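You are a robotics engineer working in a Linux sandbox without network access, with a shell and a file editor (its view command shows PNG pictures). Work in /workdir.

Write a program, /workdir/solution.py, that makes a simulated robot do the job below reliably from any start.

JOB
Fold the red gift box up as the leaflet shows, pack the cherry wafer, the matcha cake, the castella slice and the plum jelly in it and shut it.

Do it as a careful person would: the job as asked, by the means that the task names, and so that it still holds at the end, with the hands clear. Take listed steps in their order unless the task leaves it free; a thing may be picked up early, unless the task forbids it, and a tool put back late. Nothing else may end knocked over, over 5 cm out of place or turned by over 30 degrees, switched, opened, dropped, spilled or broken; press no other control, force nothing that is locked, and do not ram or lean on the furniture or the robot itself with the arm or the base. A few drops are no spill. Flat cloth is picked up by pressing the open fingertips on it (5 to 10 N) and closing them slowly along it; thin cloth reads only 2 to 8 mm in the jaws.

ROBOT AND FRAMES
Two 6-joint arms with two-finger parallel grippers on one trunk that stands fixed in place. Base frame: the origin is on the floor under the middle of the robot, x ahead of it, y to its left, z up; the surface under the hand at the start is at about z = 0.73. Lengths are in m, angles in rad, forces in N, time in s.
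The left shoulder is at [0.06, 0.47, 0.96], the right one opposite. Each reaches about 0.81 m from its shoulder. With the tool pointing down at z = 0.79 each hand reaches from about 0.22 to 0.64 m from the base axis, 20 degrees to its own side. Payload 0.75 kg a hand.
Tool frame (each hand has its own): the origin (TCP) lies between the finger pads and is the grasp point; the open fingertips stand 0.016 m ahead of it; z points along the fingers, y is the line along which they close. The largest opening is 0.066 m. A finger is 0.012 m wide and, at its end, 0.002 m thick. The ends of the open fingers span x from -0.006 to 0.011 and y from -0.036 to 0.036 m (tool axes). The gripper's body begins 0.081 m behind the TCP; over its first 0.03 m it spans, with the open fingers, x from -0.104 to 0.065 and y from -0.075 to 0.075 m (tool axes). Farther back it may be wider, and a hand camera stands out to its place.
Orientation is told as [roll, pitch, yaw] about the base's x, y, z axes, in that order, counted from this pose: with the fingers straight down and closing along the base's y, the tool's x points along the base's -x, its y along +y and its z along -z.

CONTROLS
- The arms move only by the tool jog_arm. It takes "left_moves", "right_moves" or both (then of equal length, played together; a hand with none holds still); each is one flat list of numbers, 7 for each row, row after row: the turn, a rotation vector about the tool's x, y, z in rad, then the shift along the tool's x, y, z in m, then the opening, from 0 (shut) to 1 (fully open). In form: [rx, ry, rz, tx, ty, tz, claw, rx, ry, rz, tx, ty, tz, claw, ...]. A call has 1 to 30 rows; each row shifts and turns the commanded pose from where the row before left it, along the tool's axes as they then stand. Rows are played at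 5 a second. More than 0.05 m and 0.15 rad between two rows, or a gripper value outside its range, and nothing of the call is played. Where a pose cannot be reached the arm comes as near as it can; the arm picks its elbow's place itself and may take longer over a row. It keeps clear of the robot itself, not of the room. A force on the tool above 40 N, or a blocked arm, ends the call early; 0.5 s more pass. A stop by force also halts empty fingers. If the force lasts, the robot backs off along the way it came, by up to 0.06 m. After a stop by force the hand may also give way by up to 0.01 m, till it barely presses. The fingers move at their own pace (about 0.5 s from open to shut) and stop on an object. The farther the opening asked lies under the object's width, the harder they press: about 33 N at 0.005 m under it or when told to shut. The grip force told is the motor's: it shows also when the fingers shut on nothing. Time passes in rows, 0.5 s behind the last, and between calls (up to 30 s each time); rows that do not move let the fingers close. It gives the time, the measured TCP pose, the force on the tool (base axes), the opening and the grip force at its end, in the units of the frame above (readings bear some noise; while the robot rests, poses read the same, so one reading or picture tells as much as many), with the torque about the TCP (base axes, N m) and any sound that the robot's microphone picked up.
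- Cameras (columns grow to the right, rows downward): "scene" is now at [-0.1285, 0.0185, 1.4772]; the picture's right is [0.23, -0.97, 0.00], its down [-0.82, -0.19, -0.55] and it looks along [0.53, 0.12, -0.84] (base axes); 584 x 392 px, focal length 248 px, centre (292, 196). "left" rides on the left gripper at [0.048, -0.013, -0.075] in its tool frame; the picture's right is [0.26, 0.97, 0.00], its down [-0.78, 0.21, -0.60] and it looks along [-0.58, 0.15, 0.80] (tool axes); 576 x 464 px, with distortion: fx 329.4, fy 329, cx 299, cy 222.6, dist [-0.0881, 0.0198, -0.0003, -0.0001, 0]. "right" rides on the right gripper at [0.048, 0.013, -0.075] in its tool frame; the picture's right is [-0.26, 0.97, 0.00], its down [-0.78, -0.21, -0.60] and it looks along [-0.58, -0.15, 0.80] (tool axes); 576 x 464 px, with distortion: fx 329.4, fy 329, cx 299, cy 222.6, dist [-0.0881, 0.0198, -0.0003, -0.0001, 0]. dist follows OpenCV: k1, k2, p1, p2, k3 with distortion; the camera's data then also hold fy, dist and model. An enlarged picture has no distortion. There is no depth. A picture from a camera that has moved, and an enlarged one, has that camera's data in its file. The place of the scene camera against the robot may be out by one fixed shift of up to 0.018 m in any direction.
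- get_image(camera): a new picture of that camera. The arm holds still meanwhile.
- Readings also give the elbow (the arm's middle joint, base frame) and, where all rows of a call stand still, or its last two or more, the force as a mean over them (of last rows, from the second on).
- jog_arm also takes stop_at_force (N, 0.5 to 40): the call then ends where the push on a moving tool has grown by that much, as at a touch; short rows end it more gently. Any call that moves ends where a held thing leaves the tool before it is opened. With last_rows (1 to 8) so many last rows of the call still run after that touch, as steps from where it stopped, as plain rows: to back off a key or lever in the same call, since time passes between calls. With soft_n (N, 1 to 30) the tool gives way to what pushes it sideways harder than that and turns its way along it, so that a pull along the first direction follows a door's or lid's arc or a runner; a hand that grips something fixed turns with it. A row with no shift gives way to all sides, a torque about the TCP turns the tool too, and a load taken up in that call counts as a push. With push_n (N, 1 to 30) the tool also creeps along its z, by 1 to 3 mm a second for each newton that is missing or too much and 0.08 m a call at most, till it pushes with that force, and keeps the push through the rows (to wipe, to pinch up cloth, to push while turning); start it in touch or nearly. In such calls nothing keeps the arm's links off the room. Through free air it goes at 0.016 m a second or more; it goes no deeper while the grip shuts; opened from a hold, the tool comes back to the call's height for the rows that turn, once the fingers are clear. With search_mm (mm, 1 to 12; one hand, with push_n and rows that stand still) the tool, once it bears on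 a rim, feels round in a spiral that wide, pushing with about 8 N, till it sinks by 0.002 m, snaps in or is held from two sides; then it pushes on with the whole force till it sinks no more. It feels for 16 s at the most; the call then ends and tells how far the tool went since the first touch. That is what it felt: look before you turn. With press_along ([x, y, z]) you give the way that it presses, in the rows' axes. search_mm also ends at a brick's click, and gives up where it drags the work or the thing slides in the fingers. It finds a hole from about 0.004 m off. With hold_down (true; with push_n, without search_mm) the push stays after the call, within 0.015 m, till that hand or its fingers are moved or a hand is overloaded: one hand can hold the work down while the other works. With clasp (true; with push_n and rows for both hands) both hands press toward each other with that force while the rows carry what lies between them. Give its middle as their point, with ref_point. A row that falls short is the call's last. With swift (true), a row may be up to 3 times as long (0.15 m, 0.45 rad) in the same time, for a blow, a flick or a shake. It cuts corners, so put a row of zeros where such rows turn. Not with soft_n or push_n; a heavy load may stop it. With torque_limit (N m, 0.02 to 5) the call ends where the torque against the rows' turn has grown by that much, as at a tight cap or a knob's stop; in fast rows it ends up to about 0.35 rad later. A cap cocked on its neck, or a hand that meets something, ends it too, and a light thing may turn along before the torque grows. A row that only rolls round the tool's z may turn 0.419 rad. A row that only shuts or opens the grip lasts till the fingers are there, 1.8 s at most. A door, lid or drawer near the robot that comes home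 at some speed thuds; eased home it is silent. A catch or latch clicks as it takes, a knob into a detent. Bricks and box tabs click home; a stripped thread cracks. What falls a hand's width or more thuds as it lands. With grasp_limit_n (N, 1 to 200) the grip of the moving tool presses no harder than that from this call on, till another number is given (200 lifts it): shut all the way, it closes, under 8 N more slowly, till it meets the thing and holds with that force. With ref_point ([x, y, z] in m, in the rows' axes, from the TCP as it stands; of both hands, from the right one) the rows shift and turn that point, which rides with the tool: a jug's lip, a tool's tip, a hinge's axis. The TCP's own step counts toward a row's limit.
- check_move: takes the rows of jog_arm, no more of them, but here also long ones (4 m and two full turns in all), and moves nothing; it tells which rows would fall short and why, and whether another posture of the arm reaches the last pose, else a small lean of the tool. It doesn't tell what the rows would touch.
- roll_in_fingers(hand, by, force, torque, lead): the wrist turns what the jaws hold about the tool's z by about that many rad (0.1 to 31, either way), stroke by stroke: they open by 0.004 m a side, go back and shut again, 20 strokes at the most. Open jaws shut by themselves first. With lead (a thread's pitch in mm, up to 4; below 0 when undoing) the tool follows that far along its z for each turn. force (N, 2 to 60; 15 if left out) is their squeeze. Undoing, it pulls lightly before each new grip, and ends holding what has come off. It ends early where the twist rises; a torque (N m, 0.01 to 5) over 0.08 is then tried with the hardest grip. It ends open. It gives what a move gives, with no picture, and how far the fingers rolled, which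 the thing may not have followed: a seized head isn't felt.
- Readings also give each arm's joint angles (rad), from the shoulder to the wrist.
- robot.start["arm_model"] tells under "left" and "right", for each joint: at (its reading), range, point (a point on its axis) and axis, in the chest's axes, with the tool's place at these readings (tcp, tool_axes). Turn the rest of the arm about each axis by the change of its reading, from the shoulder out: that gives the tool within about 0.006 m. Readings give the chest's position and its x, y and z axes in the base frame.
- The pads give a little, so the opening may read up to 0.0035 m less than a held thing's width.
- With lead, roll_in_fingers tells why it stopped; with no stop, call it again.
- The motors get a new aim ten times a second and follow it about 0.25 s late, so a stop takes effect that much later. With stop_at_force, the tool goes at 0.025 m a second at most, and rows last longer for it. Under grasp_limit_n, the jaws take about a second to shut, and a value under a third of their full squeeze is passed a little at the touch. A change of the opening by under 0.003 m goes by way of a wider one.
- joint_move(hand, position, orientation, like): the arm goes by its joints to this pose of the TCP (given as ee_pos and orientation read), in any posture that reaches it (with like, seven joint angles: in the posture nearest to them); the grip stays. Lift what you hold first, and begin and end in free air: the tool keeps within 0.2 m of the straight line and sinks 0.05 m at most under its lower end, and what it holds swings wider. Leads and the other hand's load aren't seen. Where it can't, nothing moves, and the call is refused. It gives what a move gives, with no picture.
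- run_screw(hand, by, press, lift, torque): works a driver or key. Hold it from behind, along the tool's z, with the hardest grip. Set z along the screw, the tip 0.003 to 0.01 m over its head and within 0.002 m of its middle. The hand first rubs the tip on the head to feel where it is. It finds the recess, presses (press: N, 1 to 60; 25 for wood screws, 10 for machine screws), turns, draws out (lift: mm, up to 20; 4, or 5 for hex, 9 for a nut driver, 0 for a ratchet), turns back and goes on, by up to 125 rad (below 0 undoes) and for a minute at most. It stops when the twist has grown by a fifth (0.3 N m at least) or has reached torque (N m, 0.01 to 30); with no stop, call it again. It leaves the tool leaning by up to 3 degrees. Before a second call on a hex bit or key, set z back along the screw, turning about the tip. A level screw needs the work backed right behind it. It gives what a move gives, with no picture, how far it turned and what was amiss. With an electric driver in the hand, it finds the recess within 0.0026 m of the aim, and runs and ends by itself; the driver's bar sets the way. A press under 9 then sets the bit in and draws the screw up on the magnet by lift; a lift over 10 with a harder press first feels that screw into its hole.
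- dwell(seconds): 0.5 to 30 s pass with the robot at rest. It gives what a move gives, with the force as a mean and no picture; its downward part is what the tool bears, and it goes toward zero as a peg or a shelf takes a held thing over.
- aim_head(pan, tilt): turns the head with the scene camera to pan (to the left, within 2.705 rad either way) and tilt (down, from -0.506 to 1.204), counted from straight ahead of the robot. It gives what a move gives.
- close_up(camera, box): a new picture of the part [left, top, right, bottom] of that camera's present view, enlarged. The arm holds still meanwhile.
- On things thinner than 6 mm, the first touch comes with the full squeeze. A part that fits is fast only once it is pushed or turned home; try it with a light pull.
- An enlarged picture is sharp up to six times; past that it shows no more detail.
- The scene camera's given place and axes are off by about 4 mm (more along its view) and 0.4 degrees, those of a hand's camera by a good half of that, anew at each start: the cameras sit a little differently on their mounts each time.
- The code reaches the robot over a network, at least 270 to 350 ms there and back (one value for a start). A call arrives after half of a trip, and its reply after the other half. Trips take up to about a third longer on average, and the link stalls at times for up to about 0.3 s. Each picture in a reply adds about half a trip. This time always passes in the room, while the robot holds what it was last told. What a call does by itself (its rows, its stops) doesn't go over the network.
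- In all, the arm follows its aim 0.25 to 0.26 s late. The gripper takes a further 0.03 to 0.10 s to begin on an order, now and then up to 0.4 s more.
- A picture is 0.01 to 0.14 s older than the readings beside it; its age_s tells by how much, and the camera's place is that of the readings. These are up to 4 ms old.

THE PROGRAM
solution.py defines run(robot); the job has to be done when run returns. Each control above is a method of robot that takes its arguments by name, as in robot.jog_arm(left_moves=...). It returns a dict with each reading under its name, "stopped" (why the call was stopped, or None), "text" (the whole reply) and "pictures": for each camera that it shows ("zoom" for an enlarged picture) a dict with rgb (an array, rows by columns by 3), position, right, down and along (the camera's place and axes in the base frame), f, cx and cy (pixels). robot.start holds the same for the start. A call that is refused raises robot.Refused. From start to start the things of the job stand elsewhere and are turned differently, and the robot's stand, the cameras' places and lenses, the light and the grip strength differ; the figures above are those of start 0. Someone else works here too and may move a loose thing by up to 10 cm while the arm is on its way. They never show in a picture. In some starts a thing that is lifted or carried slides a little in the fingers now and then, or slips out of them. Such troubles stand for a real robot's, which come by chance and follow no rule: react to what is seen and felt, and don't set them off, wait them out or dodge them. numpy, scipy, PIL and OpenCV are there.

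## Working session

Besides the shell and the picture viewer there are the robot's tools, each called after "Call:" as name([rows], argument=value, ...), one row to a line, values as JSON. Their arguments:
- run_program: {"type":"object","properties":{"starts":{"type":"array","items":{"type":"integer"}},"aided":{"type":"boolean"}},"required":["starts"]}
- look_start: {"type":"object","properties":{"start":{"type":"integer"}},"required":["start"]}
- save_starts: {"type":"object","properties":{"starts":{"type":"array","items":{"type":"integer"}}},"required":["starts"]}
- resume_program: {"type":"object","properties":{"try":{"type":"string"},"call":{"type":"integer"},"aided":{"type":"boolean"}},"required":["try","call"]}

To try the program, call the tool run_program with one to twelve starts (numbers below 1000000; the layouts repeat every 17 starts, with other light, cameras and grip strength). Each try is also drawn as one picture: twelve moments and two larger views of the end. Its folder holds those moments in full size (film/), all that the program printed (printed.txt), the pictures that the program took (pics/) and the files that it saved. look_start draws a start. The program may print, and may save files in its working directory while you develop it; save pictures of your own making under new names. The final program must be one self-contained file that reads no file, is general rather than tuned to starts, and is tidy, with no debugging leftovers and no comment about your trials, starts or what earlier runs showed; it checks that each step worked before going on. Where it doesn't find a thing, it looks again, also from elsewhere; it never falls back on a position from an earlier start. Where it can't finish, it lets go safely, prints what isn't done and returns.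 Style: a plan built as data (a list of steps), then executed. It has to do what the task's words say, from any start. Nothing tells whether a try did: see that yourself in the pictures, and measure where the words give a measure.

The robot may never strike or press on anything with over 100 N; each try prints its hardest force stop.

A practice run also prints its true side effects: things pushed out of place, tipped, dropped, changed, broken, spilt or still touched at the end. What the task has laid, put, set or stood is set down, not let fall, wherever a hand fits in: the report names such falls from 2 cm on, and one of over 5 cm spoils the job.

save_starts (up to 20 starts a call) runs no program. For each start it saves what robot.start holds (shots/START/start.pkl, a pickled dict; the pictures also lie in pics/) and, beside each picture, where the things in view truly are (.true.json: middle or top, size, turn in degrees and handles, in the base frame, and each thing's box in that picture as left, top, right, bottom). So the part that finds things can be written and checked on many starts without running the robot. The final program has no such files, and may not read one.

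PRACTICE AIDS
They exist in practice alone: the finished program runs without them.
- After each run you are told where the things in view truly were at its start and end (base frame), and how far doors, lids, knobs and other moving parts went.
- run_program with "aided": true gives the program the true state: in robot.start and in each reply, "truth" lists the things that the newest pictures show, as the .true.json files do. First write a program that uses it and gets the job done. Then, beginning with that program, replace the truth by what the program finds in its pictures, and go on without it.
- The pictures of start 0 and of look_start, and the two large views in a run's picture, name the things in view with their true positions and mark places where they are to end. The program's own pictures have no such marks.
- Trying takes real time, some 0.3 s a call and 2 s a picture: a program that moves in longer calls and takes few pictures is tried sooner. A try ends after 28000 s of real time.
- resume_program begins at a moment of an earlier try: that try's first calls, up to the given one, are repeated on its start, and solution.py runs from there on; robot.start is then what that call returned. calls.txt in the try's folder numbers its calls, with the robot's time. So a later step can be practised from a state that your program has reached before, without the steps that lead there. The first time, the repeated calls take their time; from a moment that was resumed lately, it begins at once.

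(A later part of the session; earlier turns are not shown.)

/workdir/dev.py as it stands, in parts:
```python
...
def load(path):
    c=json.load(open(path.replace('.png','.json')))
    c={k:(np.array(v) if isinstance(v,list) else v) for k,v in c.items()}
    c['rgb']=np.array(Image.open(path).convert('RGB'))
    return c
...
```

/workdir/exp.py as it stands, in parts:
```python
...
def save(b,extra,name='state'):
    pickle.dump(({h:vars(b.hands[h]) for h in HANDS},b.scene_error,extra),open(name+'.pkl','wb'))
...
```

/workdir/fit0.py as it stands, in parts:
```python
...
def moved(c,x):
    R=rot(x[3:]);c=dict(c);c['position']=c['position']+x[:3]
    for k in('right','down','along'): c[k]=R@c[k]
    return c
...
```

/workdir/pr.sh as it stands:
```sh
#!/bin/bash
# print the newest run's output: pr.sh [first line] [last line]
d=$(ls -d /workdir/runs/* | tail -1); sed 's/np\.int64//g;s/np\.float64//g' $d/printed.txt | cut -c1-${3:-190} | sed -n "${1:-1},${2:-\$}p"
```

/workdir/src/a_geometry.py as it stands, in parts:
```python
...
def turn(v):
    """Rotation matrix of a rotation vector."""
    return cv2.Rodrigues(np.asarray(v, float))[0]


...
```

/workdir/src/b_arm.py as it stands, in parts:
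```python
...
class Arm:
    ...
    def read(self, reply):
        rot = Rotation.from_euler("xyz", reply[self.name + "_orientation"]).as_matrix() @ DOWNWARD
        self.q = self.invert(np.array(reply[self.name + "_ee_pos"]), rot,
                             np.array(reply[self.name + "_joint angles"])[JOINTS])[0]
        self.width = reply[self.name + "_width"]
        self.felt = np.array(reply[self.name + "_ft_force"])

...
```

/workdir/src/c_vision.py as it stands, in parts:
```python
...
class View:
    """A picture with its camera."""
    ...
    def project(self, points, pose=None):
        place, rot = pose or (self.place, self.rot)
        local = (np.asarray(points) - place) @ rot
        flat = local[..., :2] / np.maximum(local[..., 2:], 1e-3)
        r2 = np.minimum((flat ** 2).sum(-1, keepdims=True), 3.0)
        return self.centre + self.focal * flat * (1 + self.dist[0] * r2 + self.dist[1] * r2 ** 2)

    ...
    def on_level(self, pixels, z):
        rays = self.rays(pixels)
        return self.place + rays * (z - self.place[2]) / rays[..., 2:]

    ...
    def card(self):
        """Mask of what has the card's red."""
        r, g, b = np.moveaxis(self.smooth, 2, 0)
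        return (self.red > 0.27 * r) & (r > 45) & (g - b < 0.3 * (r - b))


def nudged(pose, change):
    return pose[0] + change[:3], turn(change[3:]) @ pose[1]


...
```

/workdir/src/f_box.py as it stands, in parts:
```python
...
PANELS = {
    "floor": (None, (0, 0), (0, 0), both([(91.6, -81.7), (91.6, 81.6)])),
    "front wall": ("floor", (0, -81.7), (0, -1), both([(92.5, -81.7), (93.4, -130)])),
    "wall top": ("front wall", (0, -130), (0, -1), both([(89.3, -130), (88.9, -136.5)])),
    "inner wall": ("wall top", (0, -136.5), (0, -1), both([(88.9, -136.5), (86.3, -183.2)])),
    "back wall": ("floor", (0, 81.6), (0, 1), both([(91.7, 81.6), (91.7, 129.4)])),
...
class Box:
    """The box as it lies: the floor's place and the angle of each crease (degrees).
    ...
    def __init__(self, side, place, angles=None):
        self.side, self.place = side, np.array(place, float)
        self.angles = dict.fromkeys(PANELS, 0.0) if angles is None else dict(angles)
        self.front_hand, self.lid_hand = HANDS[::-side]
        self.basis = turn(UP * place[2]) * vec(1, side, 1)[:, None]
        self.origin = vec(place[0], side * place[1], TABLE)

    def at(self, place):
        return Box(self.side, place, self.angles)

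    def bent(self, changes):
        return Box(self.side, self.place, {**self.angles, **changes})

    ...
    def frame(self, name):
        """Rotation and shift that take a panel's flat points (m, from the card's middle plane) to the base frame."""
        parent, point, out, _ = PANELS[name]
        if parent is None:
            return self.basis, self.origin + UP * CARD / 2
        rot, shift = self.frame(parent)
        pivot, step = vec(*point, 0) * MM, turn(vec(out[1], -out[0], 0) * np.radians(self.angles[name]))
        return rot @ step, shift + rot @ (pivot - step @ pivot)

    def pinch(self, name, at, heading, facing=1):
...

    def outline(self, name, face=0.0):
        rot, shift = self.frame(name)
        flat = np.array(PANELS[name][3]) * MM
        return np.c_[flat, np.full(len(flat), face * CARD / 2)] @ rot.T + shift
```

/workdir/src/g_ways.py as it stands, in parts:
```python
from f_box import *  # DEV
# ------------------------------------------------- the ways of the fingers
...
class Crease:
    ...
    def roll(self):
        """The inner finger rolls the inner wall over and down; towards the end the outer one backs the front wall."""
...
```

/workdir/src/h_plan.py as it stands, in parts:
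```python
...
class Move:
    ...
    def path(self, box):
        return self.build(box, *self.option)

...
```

Call:
resume_program(try="068_start6", call=459, aided=true)

```text
start 6: the program ran to its end; ended at 1323 s after 22 calls; force stops 0; side effects: none; picture: runs/069_start6/film.png
truly, at the start (base frame, m): red gift box middle [0.454, -0.016, 0.731], turned 5.0 degrees; cherry wafer middle [0.376, 0.439, 0.743], turned -66.0 degrees; red gift box inside top [0.454, -0.014, 0.733], turned 5.0 degrees; matcha cake middle [0.369, -0.412, 0.743], turned 13.0 degrees; castella slice middle [0.469, 0.476, 0.743], turned -71.0 degrees; plum jelly middle [0.341, -0.316, 0.743], turned 22.0 degrees; red gift box left front ear middle [0.349, -0.134, 0.731], turned to -0.0 degrees (shut 90.0, open 0.0); red gift box left side middle [0.339, -0.027, 0.731], turned to 0.0 degrees (shut 90.0, open 0.0); red gift box left lid wing middle [0.329, 0.183, 0.731], turned to 0.0 degrees (shut 90.0, open 0.0); red gift box front wall middle [0.464, -0.121, 0.731], turned to -0.0 degrees (shut 90.0, open 0.0); red gift box lid middle [0.434, 0.19, 0.731], turned to 0.0 degrees (shut 90.0, open 0.0); red gift box wall top middle [0.466, -0.148, 0.731], turned to -0.0 degrees (shut 90.0, open 0.0); red gift box inner wall middle [0.469, -0.175, 0.731], turned to 0.0 degrees (shut 90.0, open 0.0); red gift box lid flap middle [0.425, 0.285, 0.731], turned to 0.0 degrees (shut 90.0, open 0.0); red gift box left back ear middle [0.329, 0.078, 0.731], turned to 0.0 degrees (shut 90.0, open 0.0); red gift box back wall middle [0.444, 0.09, 0.731], turned to -0.0 degrees (shut 90.0, open 0.0)
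truly, at the end (base frame, m): red gift box middle [0.336, -0.053, 0.731], turned 5.0 degrees; brown sweets tray middle [0.355, -0.364, 0.737], turned 17.0 degrees; black sweets tray middle [0.423, 0.458, 0.737], turned -69.0 degrees; red gift box wall top middle [0.343, -0.131, 0.78], turned to 82.0 degrees (shut 90.0, open 0.0); red gift box front wall middle [0.344, -0.134, 0.756], turned to 89.5 degrees (shut 90.0, open 0.0); red gift box inner wall middle [0.343, -0.127, 0.757], turned to 97.1 degrees (shut 90.0, open 0.0); red gift box lid flap middle [0.342, -0.122, 0.759], turned to 86.8 degrees (shut 90.0, open 0.0); red gift box left side middle [0.245, -0.061, 0.756], turned to 89.5 degrees (shut 90.0, open 0.0); red gift box left lid wing middle [0.252, -0.056, 0.761], turned to 100.1 degrees (shut 90.0, open 0.0); red gift box lid middle [0.335, -0.045, 0.779], turned to 92.8 degrees (shut 90.0, open 0.0)
truly, parts that move: red gift box left front ear turns from 90 (shut) to 0 (open) degrees: -0 at the start, -0 to -0 on the way, -0 at the end; red gift box left side turns from 90 (shut) to 0 (open) degrees: 0 at the start, 0 to 89.5 on the way, 89.5 at the end; red gift box left lid wing turns from 90 (shut) to 0 (open) degrees: 0 at the start, 0 to 100.2 on the way, 100.1 at the end; red gift box front wall turns from 90 (shut) to 0 (open) degrees: -0 at the start, -0 to 89.5 on the way, 89.5 at the end; red gift box lid turns from 90 (shut) to 0 (open) degrees: 0 at the start, -0.6 to 92.8 on the way, 92.8 at the end; red gift box wall top turns from 90 (shut) to 0 (open) degrees: -0 at the start, -0 to 82 on the way, 82 at the end; red gift box inner wall turns from 90 (shut) to 0 (open) degrees: 0 at the start, 0 to 97.3 on the way, 97.1 at the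 end; red gift box lid flap turns from 90 (shut) to 0 (open) degrees: 0 at the start, 0 to 124.7 on the way, 86.8 at the end
 wall 90.5; lid 68.2; Rback ear 90; Lback ear 90   
       [166.3  -1.5  94.6] [-0.   0.1  0. ] 53.1
tuck 1271.3 #462  box [0.334, -0.051, 0.731] 6 tilt 0; lid flap 62.1; back wall 90.5; lid 70; Rback ear 90; Lback ear 90   
       [164.6  -1.7  86.9] [-0.1 -0.5  1.5] 62.1
tuck 1272.4 #463  box [0.334, -0.051, 0.731] 6 tilt 0; lid flap 74.5; back wall 88.6; lid 72.7; Rback ear 89.5; Lback ear 89.5   
       [159.7  -1.7  81.2] [ 0.1 -1.3  2.9] 74.5
tuck 1273.5 #464  box [0.334, -0.051, 0.731] 6 tilt 0; lid flap 87.6; back wall 87.5; lid 73.5; Rback ear 89.5; Lback ear 89.4   
       [154.5  -1.9  79. ] [-1.8 -0.5  1.5] 87.6
tuck 1274.5 #465  box [0.334, -0.051, 0.731] 6 tilt 0; lid flap 110.9; back wall 87.3; lid 73.4; Rback ear 89.5; Lback ear 89.4   
       [145.8  -1.8  77.9] [-1.7 -0.7  2.1] 110.9
tuck 1275.8 #466  box [0.334, -0.051, 0.731] 6 tilt 0; lid flap 118.3; back wall 88.4; lid 77.1; Rback ear 89.5; Lback ear 89.5   
       [145.5  -2.3  64.8] [-1.3 -0.5  1.5] 118.3
tuck 1277.1 #467  box [0.334, -0.051, 0.731] 6 tilt 0; lid flap 120.1; back wall 88.8; lid 82.5; Rback ear 89.5; Lback ear 89.5   
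       [145.9  -2.   50.5] [-1.8 -0.2  0.6] 120.1
L 1278.1 #468  box [0.334, -0.051, 0.731] 6 tilt 0; lid flap 124.7; back wall 90.5; lid 81.4; Rback ear 90; Lback ear 90   
       [146.   -2.2  49.5] [-1.3 -0.5  1.5] 124.7
off 1279.9 #469  box [0.334, -0.051, 0.731] 6 tilt 0; back wall 90.3; lid flap 92.5; lid 87.3; Rback ear 89.8; Lback ear 89.7   
       [173.6  -1.4  59.4] [ 1.7 -0.6  2.1] 92.5
down 1281.0 #470  l lag [-0.1  3.  -4.8] w62.1 box [0.335, -0.051, 0.731] 6 tilt 0; back wall 90.3; lid flap 88.1; lid 92.2; Rback ear 89.8; Lback ear 89.8   
down 1282.2 #471  l lag [0.5 3.2 0.3] w61.6 box [0.335, -0.052, 0.731] 6 tilt 0; back wall 90.6; lid flap 88.4; lid 91.9; Rback ear 90.1; Lback ear 90.1   
down 1283.5 #472  l lag [0.7 2.6 0.1] w61.7 box [0.335, -0.052, 0.731] 5 tilt 0; back wall 90.6; lid flap 88.4; lid 91.9; Rback ear 90.1; Lback ear 90.1   
up 1295.5 #476  l lag [-0.5 -1.8 -0.3] w62.3 box [0.336, -0.053, 0.731] 5 tilt 0; lid 92.8; back wall 87.4; Rback ear 89.5; Lback ear 89.4; lid flap 86.8   
LOC  [ 2.1 -3.1 -0.8] [ 0.341 -0.052  5.555] {'front wall': 89.5, 'wall top': 82.0, 'inner wall': 97.1, 'back wall': 87.4, 'lid': 92.8, 'flap': 86.8, 'near back ear': 89.4, 'near wing': 100.1, 'far back ear': 89.5, 'far wing': 98.6}
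== 1301.2 #480  box [0.336, -0.053, 0.731] 5 tilt 0   
late 1323.1 #481  box [0.336, -0.053, 0.731] 5 tilt 0
```

```bash
cd /workdir; ./pr.sh 1 14 190
```

```text
arc 1268.7 #460  box [0.334, -0.051, 0.731] 6 tilt 0; back wall 90.5; lid 63.3; Rback ear 90; Lback ear 90   
       [160.   -2.3 111.7] [0.4 0.3 0.5] 52.7
arc 1270.2 #461  box [0.334, -0.051, 0.731] 6 tilt 0; back wall 90.5; lid 68.2; Rback ear 90; Lback ear 90   
       [166.3  -1.5  94.6] [-0.   0.1  0. ] 53.1
tuck 1271.3 #462  box [0.334, -0.051, 0.731] 6 tilt 0; lid flap 62.1; back wall 90.5; lid 70; Rback ear 90; Lback ear 90   
       [164.6  -1.7  86.9] [-0.1 -0.5  1.5] 62.1
tuck 1272.4 #463  box [0.334, -0.051, 0.731] 6 tilt 0; lid flap 74.5; back wall 88.6; lid 72.7; Rback ear 89.5; Lback ear 89.5   
       [159.7  -1.7  81.2] [ 0.1 -1.3  2.9] 74.5
tuck 1273.5 #464  box [0.334, -0.051, 0.731] 6 tilt 0; lid flap 87.6; back wall 87.5; lid 73.5; Rback ear 89.5; Lback ear 89.4   
       [154.5  -1.9  79. ] [-1.8 -0.5  1.5] 87.6
tuck 1274.5 #465  box [0.334, -0.051, 0.731] 6 tilt 0; lid flap 110.9; back wall 87.3; lid 73.4; Rback ear 89.5; Lback ear 89.4   
       [145.8  -1.8  77.9] [-1.7 -0.7  2.1] 110.9
tuck 1275.8 #466  box [0.334, -0.051, 0.731] 6 tilt 0; lid flap 118.3; back wall 88.4; lid 77.1; Rback ear 89.5; Lback ear 89.5   
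       [145.5  -2.3  64.8] [-1.3 -0.5  1.5] 118.3
```

```bash
cd /workdir; ls runs/069_start6/pics | tail -3; python3 dev.py 2 1.3 $(ls runs/069_start6/pics/*zoom.png | tail -1) $(ls runs/068_start6/pics/*zoom.png | tail -2 | head -1)
```

```text
550_scene.png
551_zoom.json
551_zoom.png
```

View /workdir/pics/s.png

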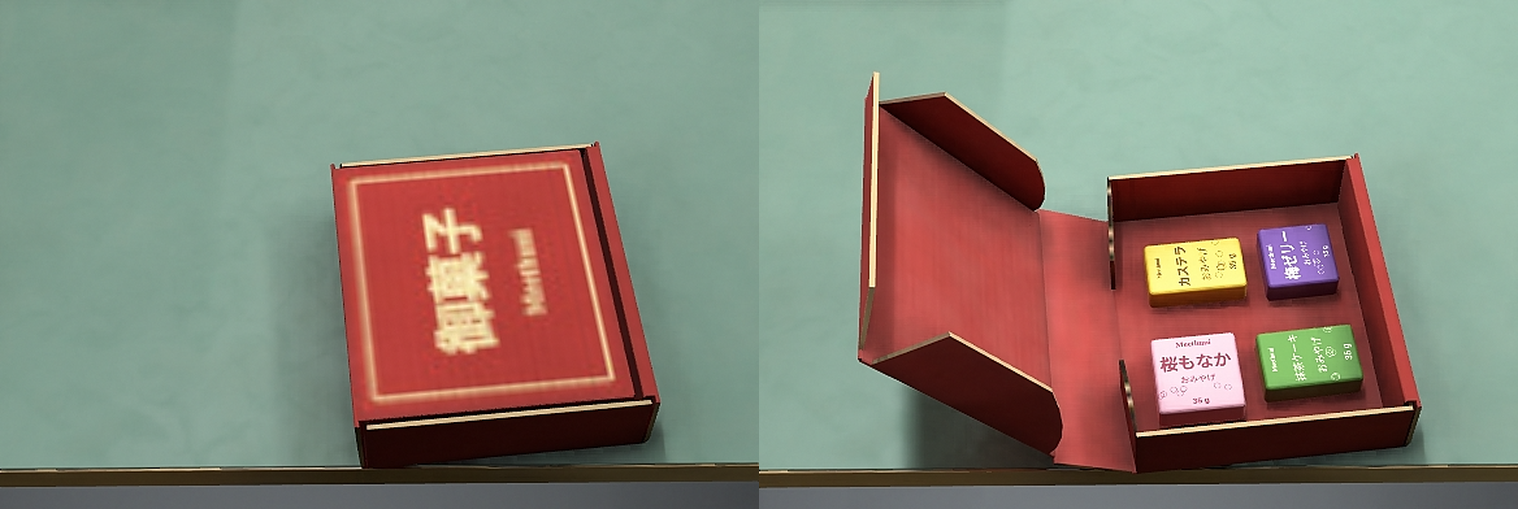

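```bash
cd /workdir; cat > src/f_sight.py <<'E'
from f_box import *  # DEV
# --------------------------------------------- finding the part-folded box

SHADES = 24                                     # kinds of pixel: so many shades of red, then these three
GREEN, CREAM, ELSE = SHADES, SHADES + 1, SHADES + 2
BARE, CUT = len(PANELS), len(PANELS) + 1        # parts of a drawing: each panel's face, then these two
SHADING = 0.5 * np.minimum(np.abs(np.subtract.outer(*[np.arange(SHADES)] * 2)) / 4, 1)
MISMATCH = np.array([[0.0] * SHADES + [1.0, 0.8, 0.5]] * len(PANELS)
                    + [[1.0] * SHADES + [0.0, 0.5, 0.3], [0.45] * SHADES + [1.0, 0.0, 0.2]])


def cut_edges(name):
    """Which edges of a panel's outline are cut, not creased."""
    outline = np.array(PANELS[name][3])
    middles = (outline + np.roll(outline, -1, 0)) / 2
    creases = [(point, out) for other, (parent, point, out, _) in PANELS.items() if parent and name in (other, parent)]
    return np.all([np.abs((middles - point) @ out) > 2 for point, out in creases], 0)


CUTS = [cut_edges(name) for name in PANELS]


def table_green(view):
    """Mask of what has the table's green."""
    tint = np.log((view.smooth[..., 1] + 8) / (view.smooth[..., 0] + 8))
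    return tint > 0.45 * np.median(tint[tint >= np.percentile(tint, 40)])


class Sight:
    """Fits a box to a picture by drawing it and counting the pixels that don't suit their part of the drawing."""

    def __init__(self, view):
        self.view = view
        green, light = table_green(view), view.smooth[..., 1]
        shade = np.clip(np.log(view.smooth[..., 0] / 255 + 1e-3) / 0.08 + SHADES, 0, SHADES - 1)
        self.kinds = np.select([view.card(), green, light > 0.7 * np.median(light[green])], [shade, GREEN, CREAM],
                               ELSE).astype(np.uint8)

    def back_to_front(self, corners, normals):
        """An order of the panels in which none hides a later one."""
        heights = np.stack([(outline @ normals.T).T[:, [0] * (8 - len(outline)) + list(range(len(outline)))]
                            for outline in corners], 1)
        heights -= np.diagonal(heights[..., 0])[:, None, None]
        over = (heights.min(2) > -2.5 * MM) | (heights.max(2) < 2.5 * MM).T
        waits, order = (over & ~over.T).astype(int), []
        for _ in corners:
            order.append(np.argmin(waits.sum(0)))
            waits[order[-1]] = 0
            waits[order[-1], order[-1]] = 99
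        return order

    def draw(self, box):
        drawing = np.full(self.kinds.shape, BARE, np.uint8)
        corners = [box.outline(name) for name in PANELS]
        normals = np.array([box.frame(name)[0][:, 2] for name in PANELS])
        normals *= np.sign(((self.view.place - [outline[0] for outline in corners]) * normals).sum(1))[:, None]
        for k in self.back_to_front(corners, normals):
            slab = corners[k] + normals[k] * vec(1, -1)[:, None, None] * CARD / 2
            face, back = np.round((self.view.project(slab) - 0.5) * 16).astype(np.int32)
            cv2.fillConvexPoly(drawing, cv2.convexHull(np.vstack([face, back])), int(k), 8, 4)
            for a in np.flatnonzero(CUTS[k]) - len(face):
                cv2.fillConvexPoly(drawing, np.array([face[a], face[a + 1], back[a + 1], back[a]]), CUT, 8, 4)
            cv2.fillConvexPoly(drawing, face, int(k), 8, 4)
        return drawing

    def counts(self, box):
        return cv2.calcHist([self.draw(box), self.kinds], [0, 1], None, MISMATCH.shape,
                            [0, MISMATCH.shape[0], 0, MISMATCH.shape[1]])

    def cost(self, box):
        counts = self.counts(box)
        return (counts * MISMATCH).sum() + (counts[:BARE, :SHADES] @ SHADING).min(1).sum()

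    def misfit(self, box):
        """The share of the box's pixels that show the table, or card just beside it."""
        drawn = (self.draw(box) != BARE).astype(np.uint8)
        beside = cv2.dilate(drawn, np.ones((15, 15))) > drawn
        wrong = ((drawn > 0) & (self.kinds == GREEN)).sum() + (beside & (self.kinds < SHADES)).sum()
        return wrong / drawn.sum() if drawn.any() else 1.0

    def search(self, box, spread):
        """The box shifted, and turned by up to so many degrees, to where its outline covers the red best."""
        def small(mask):
            return cv2.resize(mask.astype(np.float32), None, fx=0.5, fy=0.5, interpolation=cv2.INTER_AREA)

        red, middle, best = small(self.kinds < SHADES), box.point(0, 60), (0.0, box)
        red = cv2.copyMakeBorder(red, *[40] * 4, cv2.BORDER_CONSTANT)
        for angle in np.radians(np.arange(-spread, spread + 1, 4)):
            turned = box.at(box.place + (0, 0, angle))
            turned = turned.moved(middle - turned.point(0, 60))
            shape = small(self.draw(turned) != BARE)
            shape = (2 * shape - cv2.dilate(shape, np.ones((7, 7)))) / max(shape.sum(), 1)
            x, y, w, h = cv2.boundingRect((shape != 0).astype(np.uint8))
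            if w:
                _, score, _, at = cv2.minMaxLoc(cv2.matchTemplate(red, shape[y:y + h, x:x + w], cv2.TM_CCORR))
                if score > best[0]:
                    pixel = self.view.project(middle) + 2 * (vec(*at) - (x, y) - 40)
                    best = (score, turned.moved(self.view.on_level(pixel, TABLE) - middle))
        return best[1]

    def fit(self, box, loose, scanned=()):
        """The box's place and the angles of the loose creases; the scanned ones may be at any angle."""
        first = np.r_[box.place, [box.angles[name] for name in loose]]

        def made(x):
            return Box(box.side, x[:3], {**box.angles, **dict(zip(loose, x[3:]))})

        def cost(x):
            return self.cost(made(x)) + 1.5 * np.abs(x - first)[3:].sum()

        def descend(x, steps, sizes):
            least = cost(x)
            for size, step in product(sizes, steps):
                for move in (size * step, -size * step):
                    while (less := cost(x + move)) < least:
                        x, least = x + move, less
            return x

        steps = np.diag(np.r_[MM, MM, 0.006, [2.0] * len(loose)])
        steps[2, :2] = 0.006 * 0.06 * vec(np.cos(box.place[2]), np.sin(box.place[2]))      # turn about its middle
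        chained = [steps[3 + loose.index(PANELS[name][0])] / 2 - steps[3 + k] / 2 for k, name in enumerate(loose)
                   if PANELS[name][0] in loose and PANELS[name][2] == PANELS[PANELS[name][0]][2]]
        x = descend(first, steps[:3], (4, 2, 1))
        for _ in range(2):
            for name in scanned:
                k = 3 + loose.index(name)
                x = min([x] + [np.r_[x[:k], a, x[k + 1:]] for a in range(-40 if "ear" in name.split() else 0, 116, 5)],
                        key=cost)
            x = descend(x, [*steps, *chained], (2, 1))
        return made(descend(x, [*steps, *chained], (0.5,)))
E
python3 - <<'E'
p='/workdir/src/f_box.py';s=open(p).read()
s=s.replace('''        self.origin = vec(place[0], side * place[1], TABLE)
''','''        self.origin = vec(place[0], side * place[1], TABLE)
        self.frames = {"floor": (self.basis, self.origin + UP * CARD / 2)}
''')
s=s.replace('''    def bent(self, changes):''','''    def moved(self, shift):
        return self.at(self.place + shift * (1, self.side, 0))

    def bent(self, changes):''')
s=s.replace('''        parent, point, out, _ = PANELS[name]
        if parent is None:
            return self.basis, self.origin + UP * CARD / 2
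        rot, shift = self.frame(parent)
        pivot, step = vec(*point, 0) * MM, turn(vec(out[1], -out[0], 0) * np.radians(self.angles[name]))
        return rot @ step, shift + rot @ (pivot - step @ pivot)
''','''        if name not in self.frames:
            parent, point, out, _ = PANELS[name]
            rot, shift = self.frame(parent)
            pivot, step = vec(*point, 0) * MM, turn(vec(out[1], -out[0], 0) * np.radians(self.angles[name]))
            self.frames[name] = (rot @ step, shift + rot @ (pivot - step @ pivot))
        return self.frames[name]
''')
s=s.replace('''    def outline(self, name, face=0.0):
        rot, shift = self.frame(name)
        flat = np.array(PANELS[name][3]) * MM
        return np.c_[flat, np.full(len(flat), face * CARD / 2)] @ rot.T + shift''','''    def outline(self, name):
        rot, shift = self.frame(name)
        return np.array(PANELS[name][3]) * MM @ rot[:, :2].T + shift''')
open(p,'w').write(s)
E
sed -i 's/^from f_box import \*/from f_sight import */' src/g_ways.py
grep -n "box.angles\[.*\] =\|angles.update" src/*.py exp.py | cut -c1-120
cat > /tmp/v.py <<'E'
import sys,time;sys.path.insert(0,'/workdir')
from exp import *
import dev
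from PIL import Image
def loadv(p):
    pic,err,old,true,names=pickle.load(open(p,'rb'))[:5]
    v=View(pic);v.place,v.rot=nudged(v.told,err)
    return v,Box(old.side,old.place,old.angles),Box(true.side,true.place,true.angles)
def overlay(S,b):
    d=S.draw(b);e=(d!=np.roll(d,1,0))|(d!=np.roll(d,1,1));im=S.view.rgb.copy();im[e]=(0,255,255);return im
def kinds(S):
    pal=np.array([(40+9*k,0,0) for k in range(SHADES)]+[(0,120,0),(255,255,150),(80,80,120)],np.uint8);return pal[S.kinds]
def short(n): return ''.join(w[0] for w in n.split()) if ' ' in n else n
if __name__=='__main__':
    ims=[]
    for p in sorted(glob.glob('/workdir/runs/*/v*.pkl')):
        v,old,true=loadv(p);S=Sight(v);t=time.time()
        scanned=[n for n in PANELS if abs(old.angles[n]-true.angles[n])>3]
        locked=true.angles['inner wall']>60
        loose=[n for n in PANELS if n in scanned or (abs(old.angles[n])>2.5 and not(locked and n.split()[-1]!='wing' and n not in('flap','lid','back wall')))]
        b=S.search(old,12);t1=time.time();b=S.fit(b,loose,scanned)
        print(p[14:],np.round((b.place-true.place)*(1e3,1e3,57.3),1),'mis %.3f'%S.misfit(b),' '.join('%s%s %.0f%+.0f'%('*'*(n in scanned),short(n),true.angles[n],b.angles[n]-true.angles[n]) for n in loose),'%.1f %.1f'%(t1-t,time.time()-t1))
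        Image.fromarray(np.hstack([overlay(S,b),kinds(S)])).save('/tmp/o_%s_%s.png'%(p[14:17],p.split('/')[-1][:-4]))
E
ls runs/*/v*.pkl | wc -l; timeout 500 python3 /tmp/v.py
```

```text
src/j_steps.py:71:        self.box.angles["near side"] = 21.0
src/j_steps.py:79:        self.box.angles[crease.name] = SPRING * top
src/j_steps.py:107:        self.box.angles[panel] = SPRING * top
src/j_steps.py:157:        self.box.angles[panel] = SPRING * top
src/j_steps.py:171:        self.box.angles["front wall"] = SPRING * 90
src/j_steps.py:192:        self.box.angles.update({"front wall": 90.0, "wall top": 80.0, "inner wall": 98.0})
src/j_steps.py:240:        self.box.angles.update({"back wall": 53.0, "lid": 4.0})
64
049_start6/v37.pkl [ 0.5 -0.   0. ] mis 0.002  0.1 0.2
049_start6/v48.pkl [ 0.6 -0.3  0.1] mis 0.003  0.1 0.2
049_start6/v58.pkl [ 0.1 -0.2  0. ] mis 0.003  0.1 0.2
049_start6/v74.pkl [ 0.4 -0.6 -0. ] mis 0.003 ns 17+0 0.1 0.2
050_start6/v101.pkl [ 0.4  0.1 -0.1] mis 0.004 ns 64+6 0.1 0.2
050_start6/v82.pkl [ 0.3 -0.5  0.1] mis 0.003 ns 17+0 0.1 0.2
051_start6/v109.pkl [ 0.6 -0.1  0. ] mis 0.002 ns 59+0 0.1 0.2
051_start6/v126.pkl [-0.4  0.1 -0.2] mis 0.003 ns 58+1 *fs 59+0 0.1 0.4
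051_start6/v142.pkl [-0.   0.4 -0. ] mis 0.002 ns 57+0 *fs 72-0 0.1 0.4
051_start6/v149.pkl [ 0.8 -0.7  0.1] mis 0.003 ns 57+0 fs 72+1 0.1 0.2
051_start6/v165.pkl [ 0.3  0.1 -0.2] mis 0.003 *ns 73-1 fs 71+1 0.1 0.4
052_start6/v149.pkl [ 0.   0.  -0.1] mis 0.002 ns 58+0 *fs 84+1 *ffe -4-1 *fbe -4-1 0.1 0.9
052_start6/v171.pkl [0.5 0.5 0.1] mis 0.003 ns 92-0 *nfe -35+0 *nbe -34+1 fs 84+0 ffe -4+0 fbe -4-1 0.1 0.8
053_start6/v161.pkl [-0.2 -0.4  0.1] mis 0.002 *ns 84-0 *nfe -5+1 *nbe -6+1 fs 84+0 ffe -5-1 fbe -5-1 0.1 1.1
053_start6/v168.pkl [-0.2  0.1 -0.2] mis 0.004 ns 84-1 nfe -5+2 nbe -6+1 fs 84+0 ffe -5+0 fbe -5-1 0.2 0.4
053_start6/v182.pkl [-0. -0.  0.] mis 0.003 ns 84-1 nfe 86-0 nbe -6+1 fs 84+1 ffe -5-1 fbe -5-2 0.1 0.4
053_start6/v189.pkl [ 0.3  0.5 -0.2] mis 0.003 ns 84-1 nfe 86-1 nbe -6+0 fs 84+0 ffe -5-1 fbe -5+0 0.1 0.4
053_start6/v203.pkl [ 0.7 -0.7  0. ] mis 0.002 ns 84-2 nfe 86+0 nbe -6+2 fs 84+2 ffe 86-0 fbe -5-1 0.1 0.4
053_start6/v210.pkl [-0.5  0.  -0. ] mis 0.003 ns 84+0 nfe 86+0 nbe -6+1 fs 84-0 ffe 86+0 fbe -5+0 0.1 0.4
053_start6/v224.pkl [ 0.5 -0.2  0. ] mis 0.002 ns 84-2 nfe 86+0 nbe -6+0 fs 84+1 ffe 86+1 fbe 86-0 0.1 0.4
053_start6/v231.pkl [ 0.1 -0.2  0.1] mis 0.003 ns 84-1 nfe 86+0 nbe -6+1 fs 83+1 ffe 86+0 fbe 86+0 0.1 0.4
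053_start6/v245.pkl [ 0.4 -0.4 -0.1] mis 0.002 ns 84-2 nfe 86+0 nbe 86-1 fs 83+2 ffe 86+0 fbe 86+0 0.1 0.4
054_start6/v263.pkl [-0.3  0.3 -0. ] mis 0.002 *fw 47+3 *iw 7-5 ns 84-0 nfe 86+0 nbe 86+0 fs 83+1 ffe 86+0 fbe 87+0 0.1 0.7
055_start6/v288.pkl [0.  0.2 0.1] mis 0.014 *fw 52+16 *wt 31-32 *iw 68-59 0.1 0.9
058_start6/v288.pkl [-1.   0.1 -0.2] mis 0.015 *fw 52+20 *wt 30-42 *iw 69-52 0.1 0.8
059_start6/v149.pkl [0.8 0.1 0. ] mis 0.003 ns 58+0 fs 91+1 *ffe -28+0 *fbe -28-1 0.1 0.7
059_start6/v163.pkl [ 0.5  0.8 -0.1] mis 0.003 ns 92-1 *nfe -34+3 *nbe -34+3 fs 91+0 ffe -28+0 fbe -28-1 0.1 0.9
059_start6/v170.pkl [ 0.7 -0.4  0.2] mis 0.003 ns 92-1 nfe -34-0 nbe -34+2 fs 91+1 ffe -28+0 fbe -28-1 0.1 0.4
059_start6/v184.pkl [ 0.5 -0.9 -0.1] mis 0.002 ns 92-1 nfe 86+0 nbe -34+3 fs 91+1 ffe -28-0 fbe -28+0 0.1 0.3
059_start6/v198.pkl [-0.  -0.4 -0.1] mis 0.004 ns 92-1 nfe 86+0 nbe -34+2 fs 91+1 ffe 86-1 fbe -28-0 0.1 0.4
059_start6/v205.pkl [-0.9  0.1 -0.2] mis 0.003 ns 92+0 nfe 86+0 nbe -34+0 fs 91-0 ffe 86+0 fbe -28+0 0.1 0.4
059_start6/v219.pkl [-0.2  0.  -0.1] mis 0.003 ns 92-1 nfe 86+0 nbe -34+1 fs 91+0 ffe 86+0 fbe 86+0 0.1 0.4
059_start6/v226.pkl [ 0.2  0.2 -0.1] mis 0.002 ns 92-1 nfe 86+0 nbe -34+2 fs 91+0 ffe 86+0 fbe 86+0 0.1 0.4
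059_start6/v240.pkl [ 0.5 -0.4  0.1] mis 0.002 ns 92-1 nfe 86+1 nbe 86-1 fs 91+1 ffe 86+0 fbe 86+0 0.1 0.4
059_start6/v257.pkl [ 0.8 -0.   0.2] mis 0.005 *fw 46+6 *iw 8-12 ns 90-2 nfe 87-0 nbe 85+1 fs 89+2 ffe 87-1 fbe 86+1 0.1 0.9
059_start6/v281.pkl [ 0.1  0.  -0. ] mis 0.002 *fw 52+0 *wt 56+20 *iw 33-25 ns 90+0 nfe 87-0 nbe 85+0 fs 90+0 ffe 87-1 fbe 86+0 0.1 1.0
060_start6/v282.pkl [ 0.2  0.5 -0.2] mis 0.001 *fw 90+0 *wt 70+50 *iw 108-89 0.1 0.8
061_start6/v281.pkl [ 0.2  0.7 -0.2] mis 0.001 *fw 90+0 *wt 82+40 *iw 97-82 0.1 0.6
062_start6/v300.pkl [-0.1 -0.1  0.1] mis 0.001 *nw 58+1 0.1 0.3
062_start6/v307.pkl [-0.2  0.   0.1] mis 0.001 nw 58+1 0.1 0.2
062_start6/v330.pkl [-0.1  0.3  0.1] mis 0.001 nw 100-1 0.1 0.2
062_start6/v337.pkl [-0.2 -0.   0. ] mis 0.001 nw 100-1 0.1 0.2
062_start6/v355.pkl [-0.3 -0.1 -0.1] mis 0.002 nw 100-1 *fw 60+1 0.1 0.4
062_start6/v378.pkl [-0.2  0.2 -0.1] mis 0.001 *nbe 82+0 nw 100-2 fw 99+1 0.1 0.5
062_start6/v395.pkl [-0.2 -0.2 -0.2] mis 0.001 *flap 56+0 nw 100-2 fw 98+1 0.1 0.4
062_start6/v418.pkl [-0.7 -0.  -0.1] mis 0.002 flap 100-0 nw 100-1 fw 98+0 0.1 0.3
063_start6/v441.pkl [ 7.3 -8.6 -9.4] mis 0.059 *bw 53-63 *lid 4+53 flap 100+1 *nbe 86-78 nw 100+2 fw 99+6 0.1 1.4
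064_start6/v449.pkl [-4.4 14.2  2.2] mis 0.036 *bw 42+13 lid 4-8 flap 100-4 nw 100-2 fw 99+1 0.1 0.8
064_start6/v474.pkl [  15.5 -116.3   -3.2] mis 0.224 *bw 53-16 *lid 57-45 flap 100+29 nw 100+54 fw 98-73 0.1 0.9
065_start6/v299.pkl [-0.4  0.4 -0.1] mis 0.002 nw 62+0 0.1 0.2
065_start6/v306.pkl [-0.   0.5  0. ] mis 0.001 nw 62+0 0.1 0.1
065_start6/v323.pkl [-0.5  0.1 -0.2] mis 0.002 nw 62+0 *fw 61+3 0.1 0.4
065_start6/v340.pkl [ 0.   0.7 -0.1] mis 0.002 flap 62+1 nw 62+0 fw 61+3 0.1 0.3
065_start6/v347.pkl [ 0.2 -0.  -0.1] mis 0.001 flap 62+0 nw 62+0 fw 61+2 0.1 0.2
065_start6/v359.pkl [-0.6 -0.8 -0.2] mis 0.002 *flap 82-1 nw 62+1 fw 61+1 0.1 0.4
065_start6/v373.pkl [-2.3  6.1  1. ] mis 0.035 bw 53+5 lid 4-13 flap 82+12 nw 62-4 *fw 54+19 0.1 0.6
067_start6/v380.pkl [-0.1  0.1  0.2] mis 0.001 nw 100+0 fw 99-0 0.1 0.2
067_start6/v397.pkl [-0.4  0.3  0.1] mis 0.001 flap 53+1 nw 100+0 fw 99+0 0.1 0.3
067_start6/v434.pkl [-1.   0.3 -0.1] mis 0.036 flap 53+1 nw 100+0 fw 99+0 0.1 0.3
067_start6/v448.pkl [-28.9  98.4  19. ] mis 0.050 *bw 0+82 *lid -1-41 *flap 42+11 nw 100+6 fw 99+31 0.1 0.9
068_start6/v435.pkl [-0.5  0.4 -0.1] mis 0.031 flap 53+1 nw 100+0 fw 99+0 0.1 0.2
068_start6/v449.pkl [-4.2  7.4  4.2] mis 0.078 *bw 31+21 *lid 29-24 flap 53-2 *nbe 86-13 nw 100-13 fw 99+2 0.1 0.9
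068_start6/v476.pkl [  5.4 -48.6 -21.5] mis 0.164 *bw 82-27 *lid 53-21 *flap 26-11 nw 100+0 fw 98+36 0.1 1.2
069_start6/v480.pkl [ 8.4 -0.5 86.5] mis 0.087 *bw 87-13 *lid 93+29 *flap 87-63 *nbe 89+1 nw 100+0 fw 99-3 0.1 1.4
```

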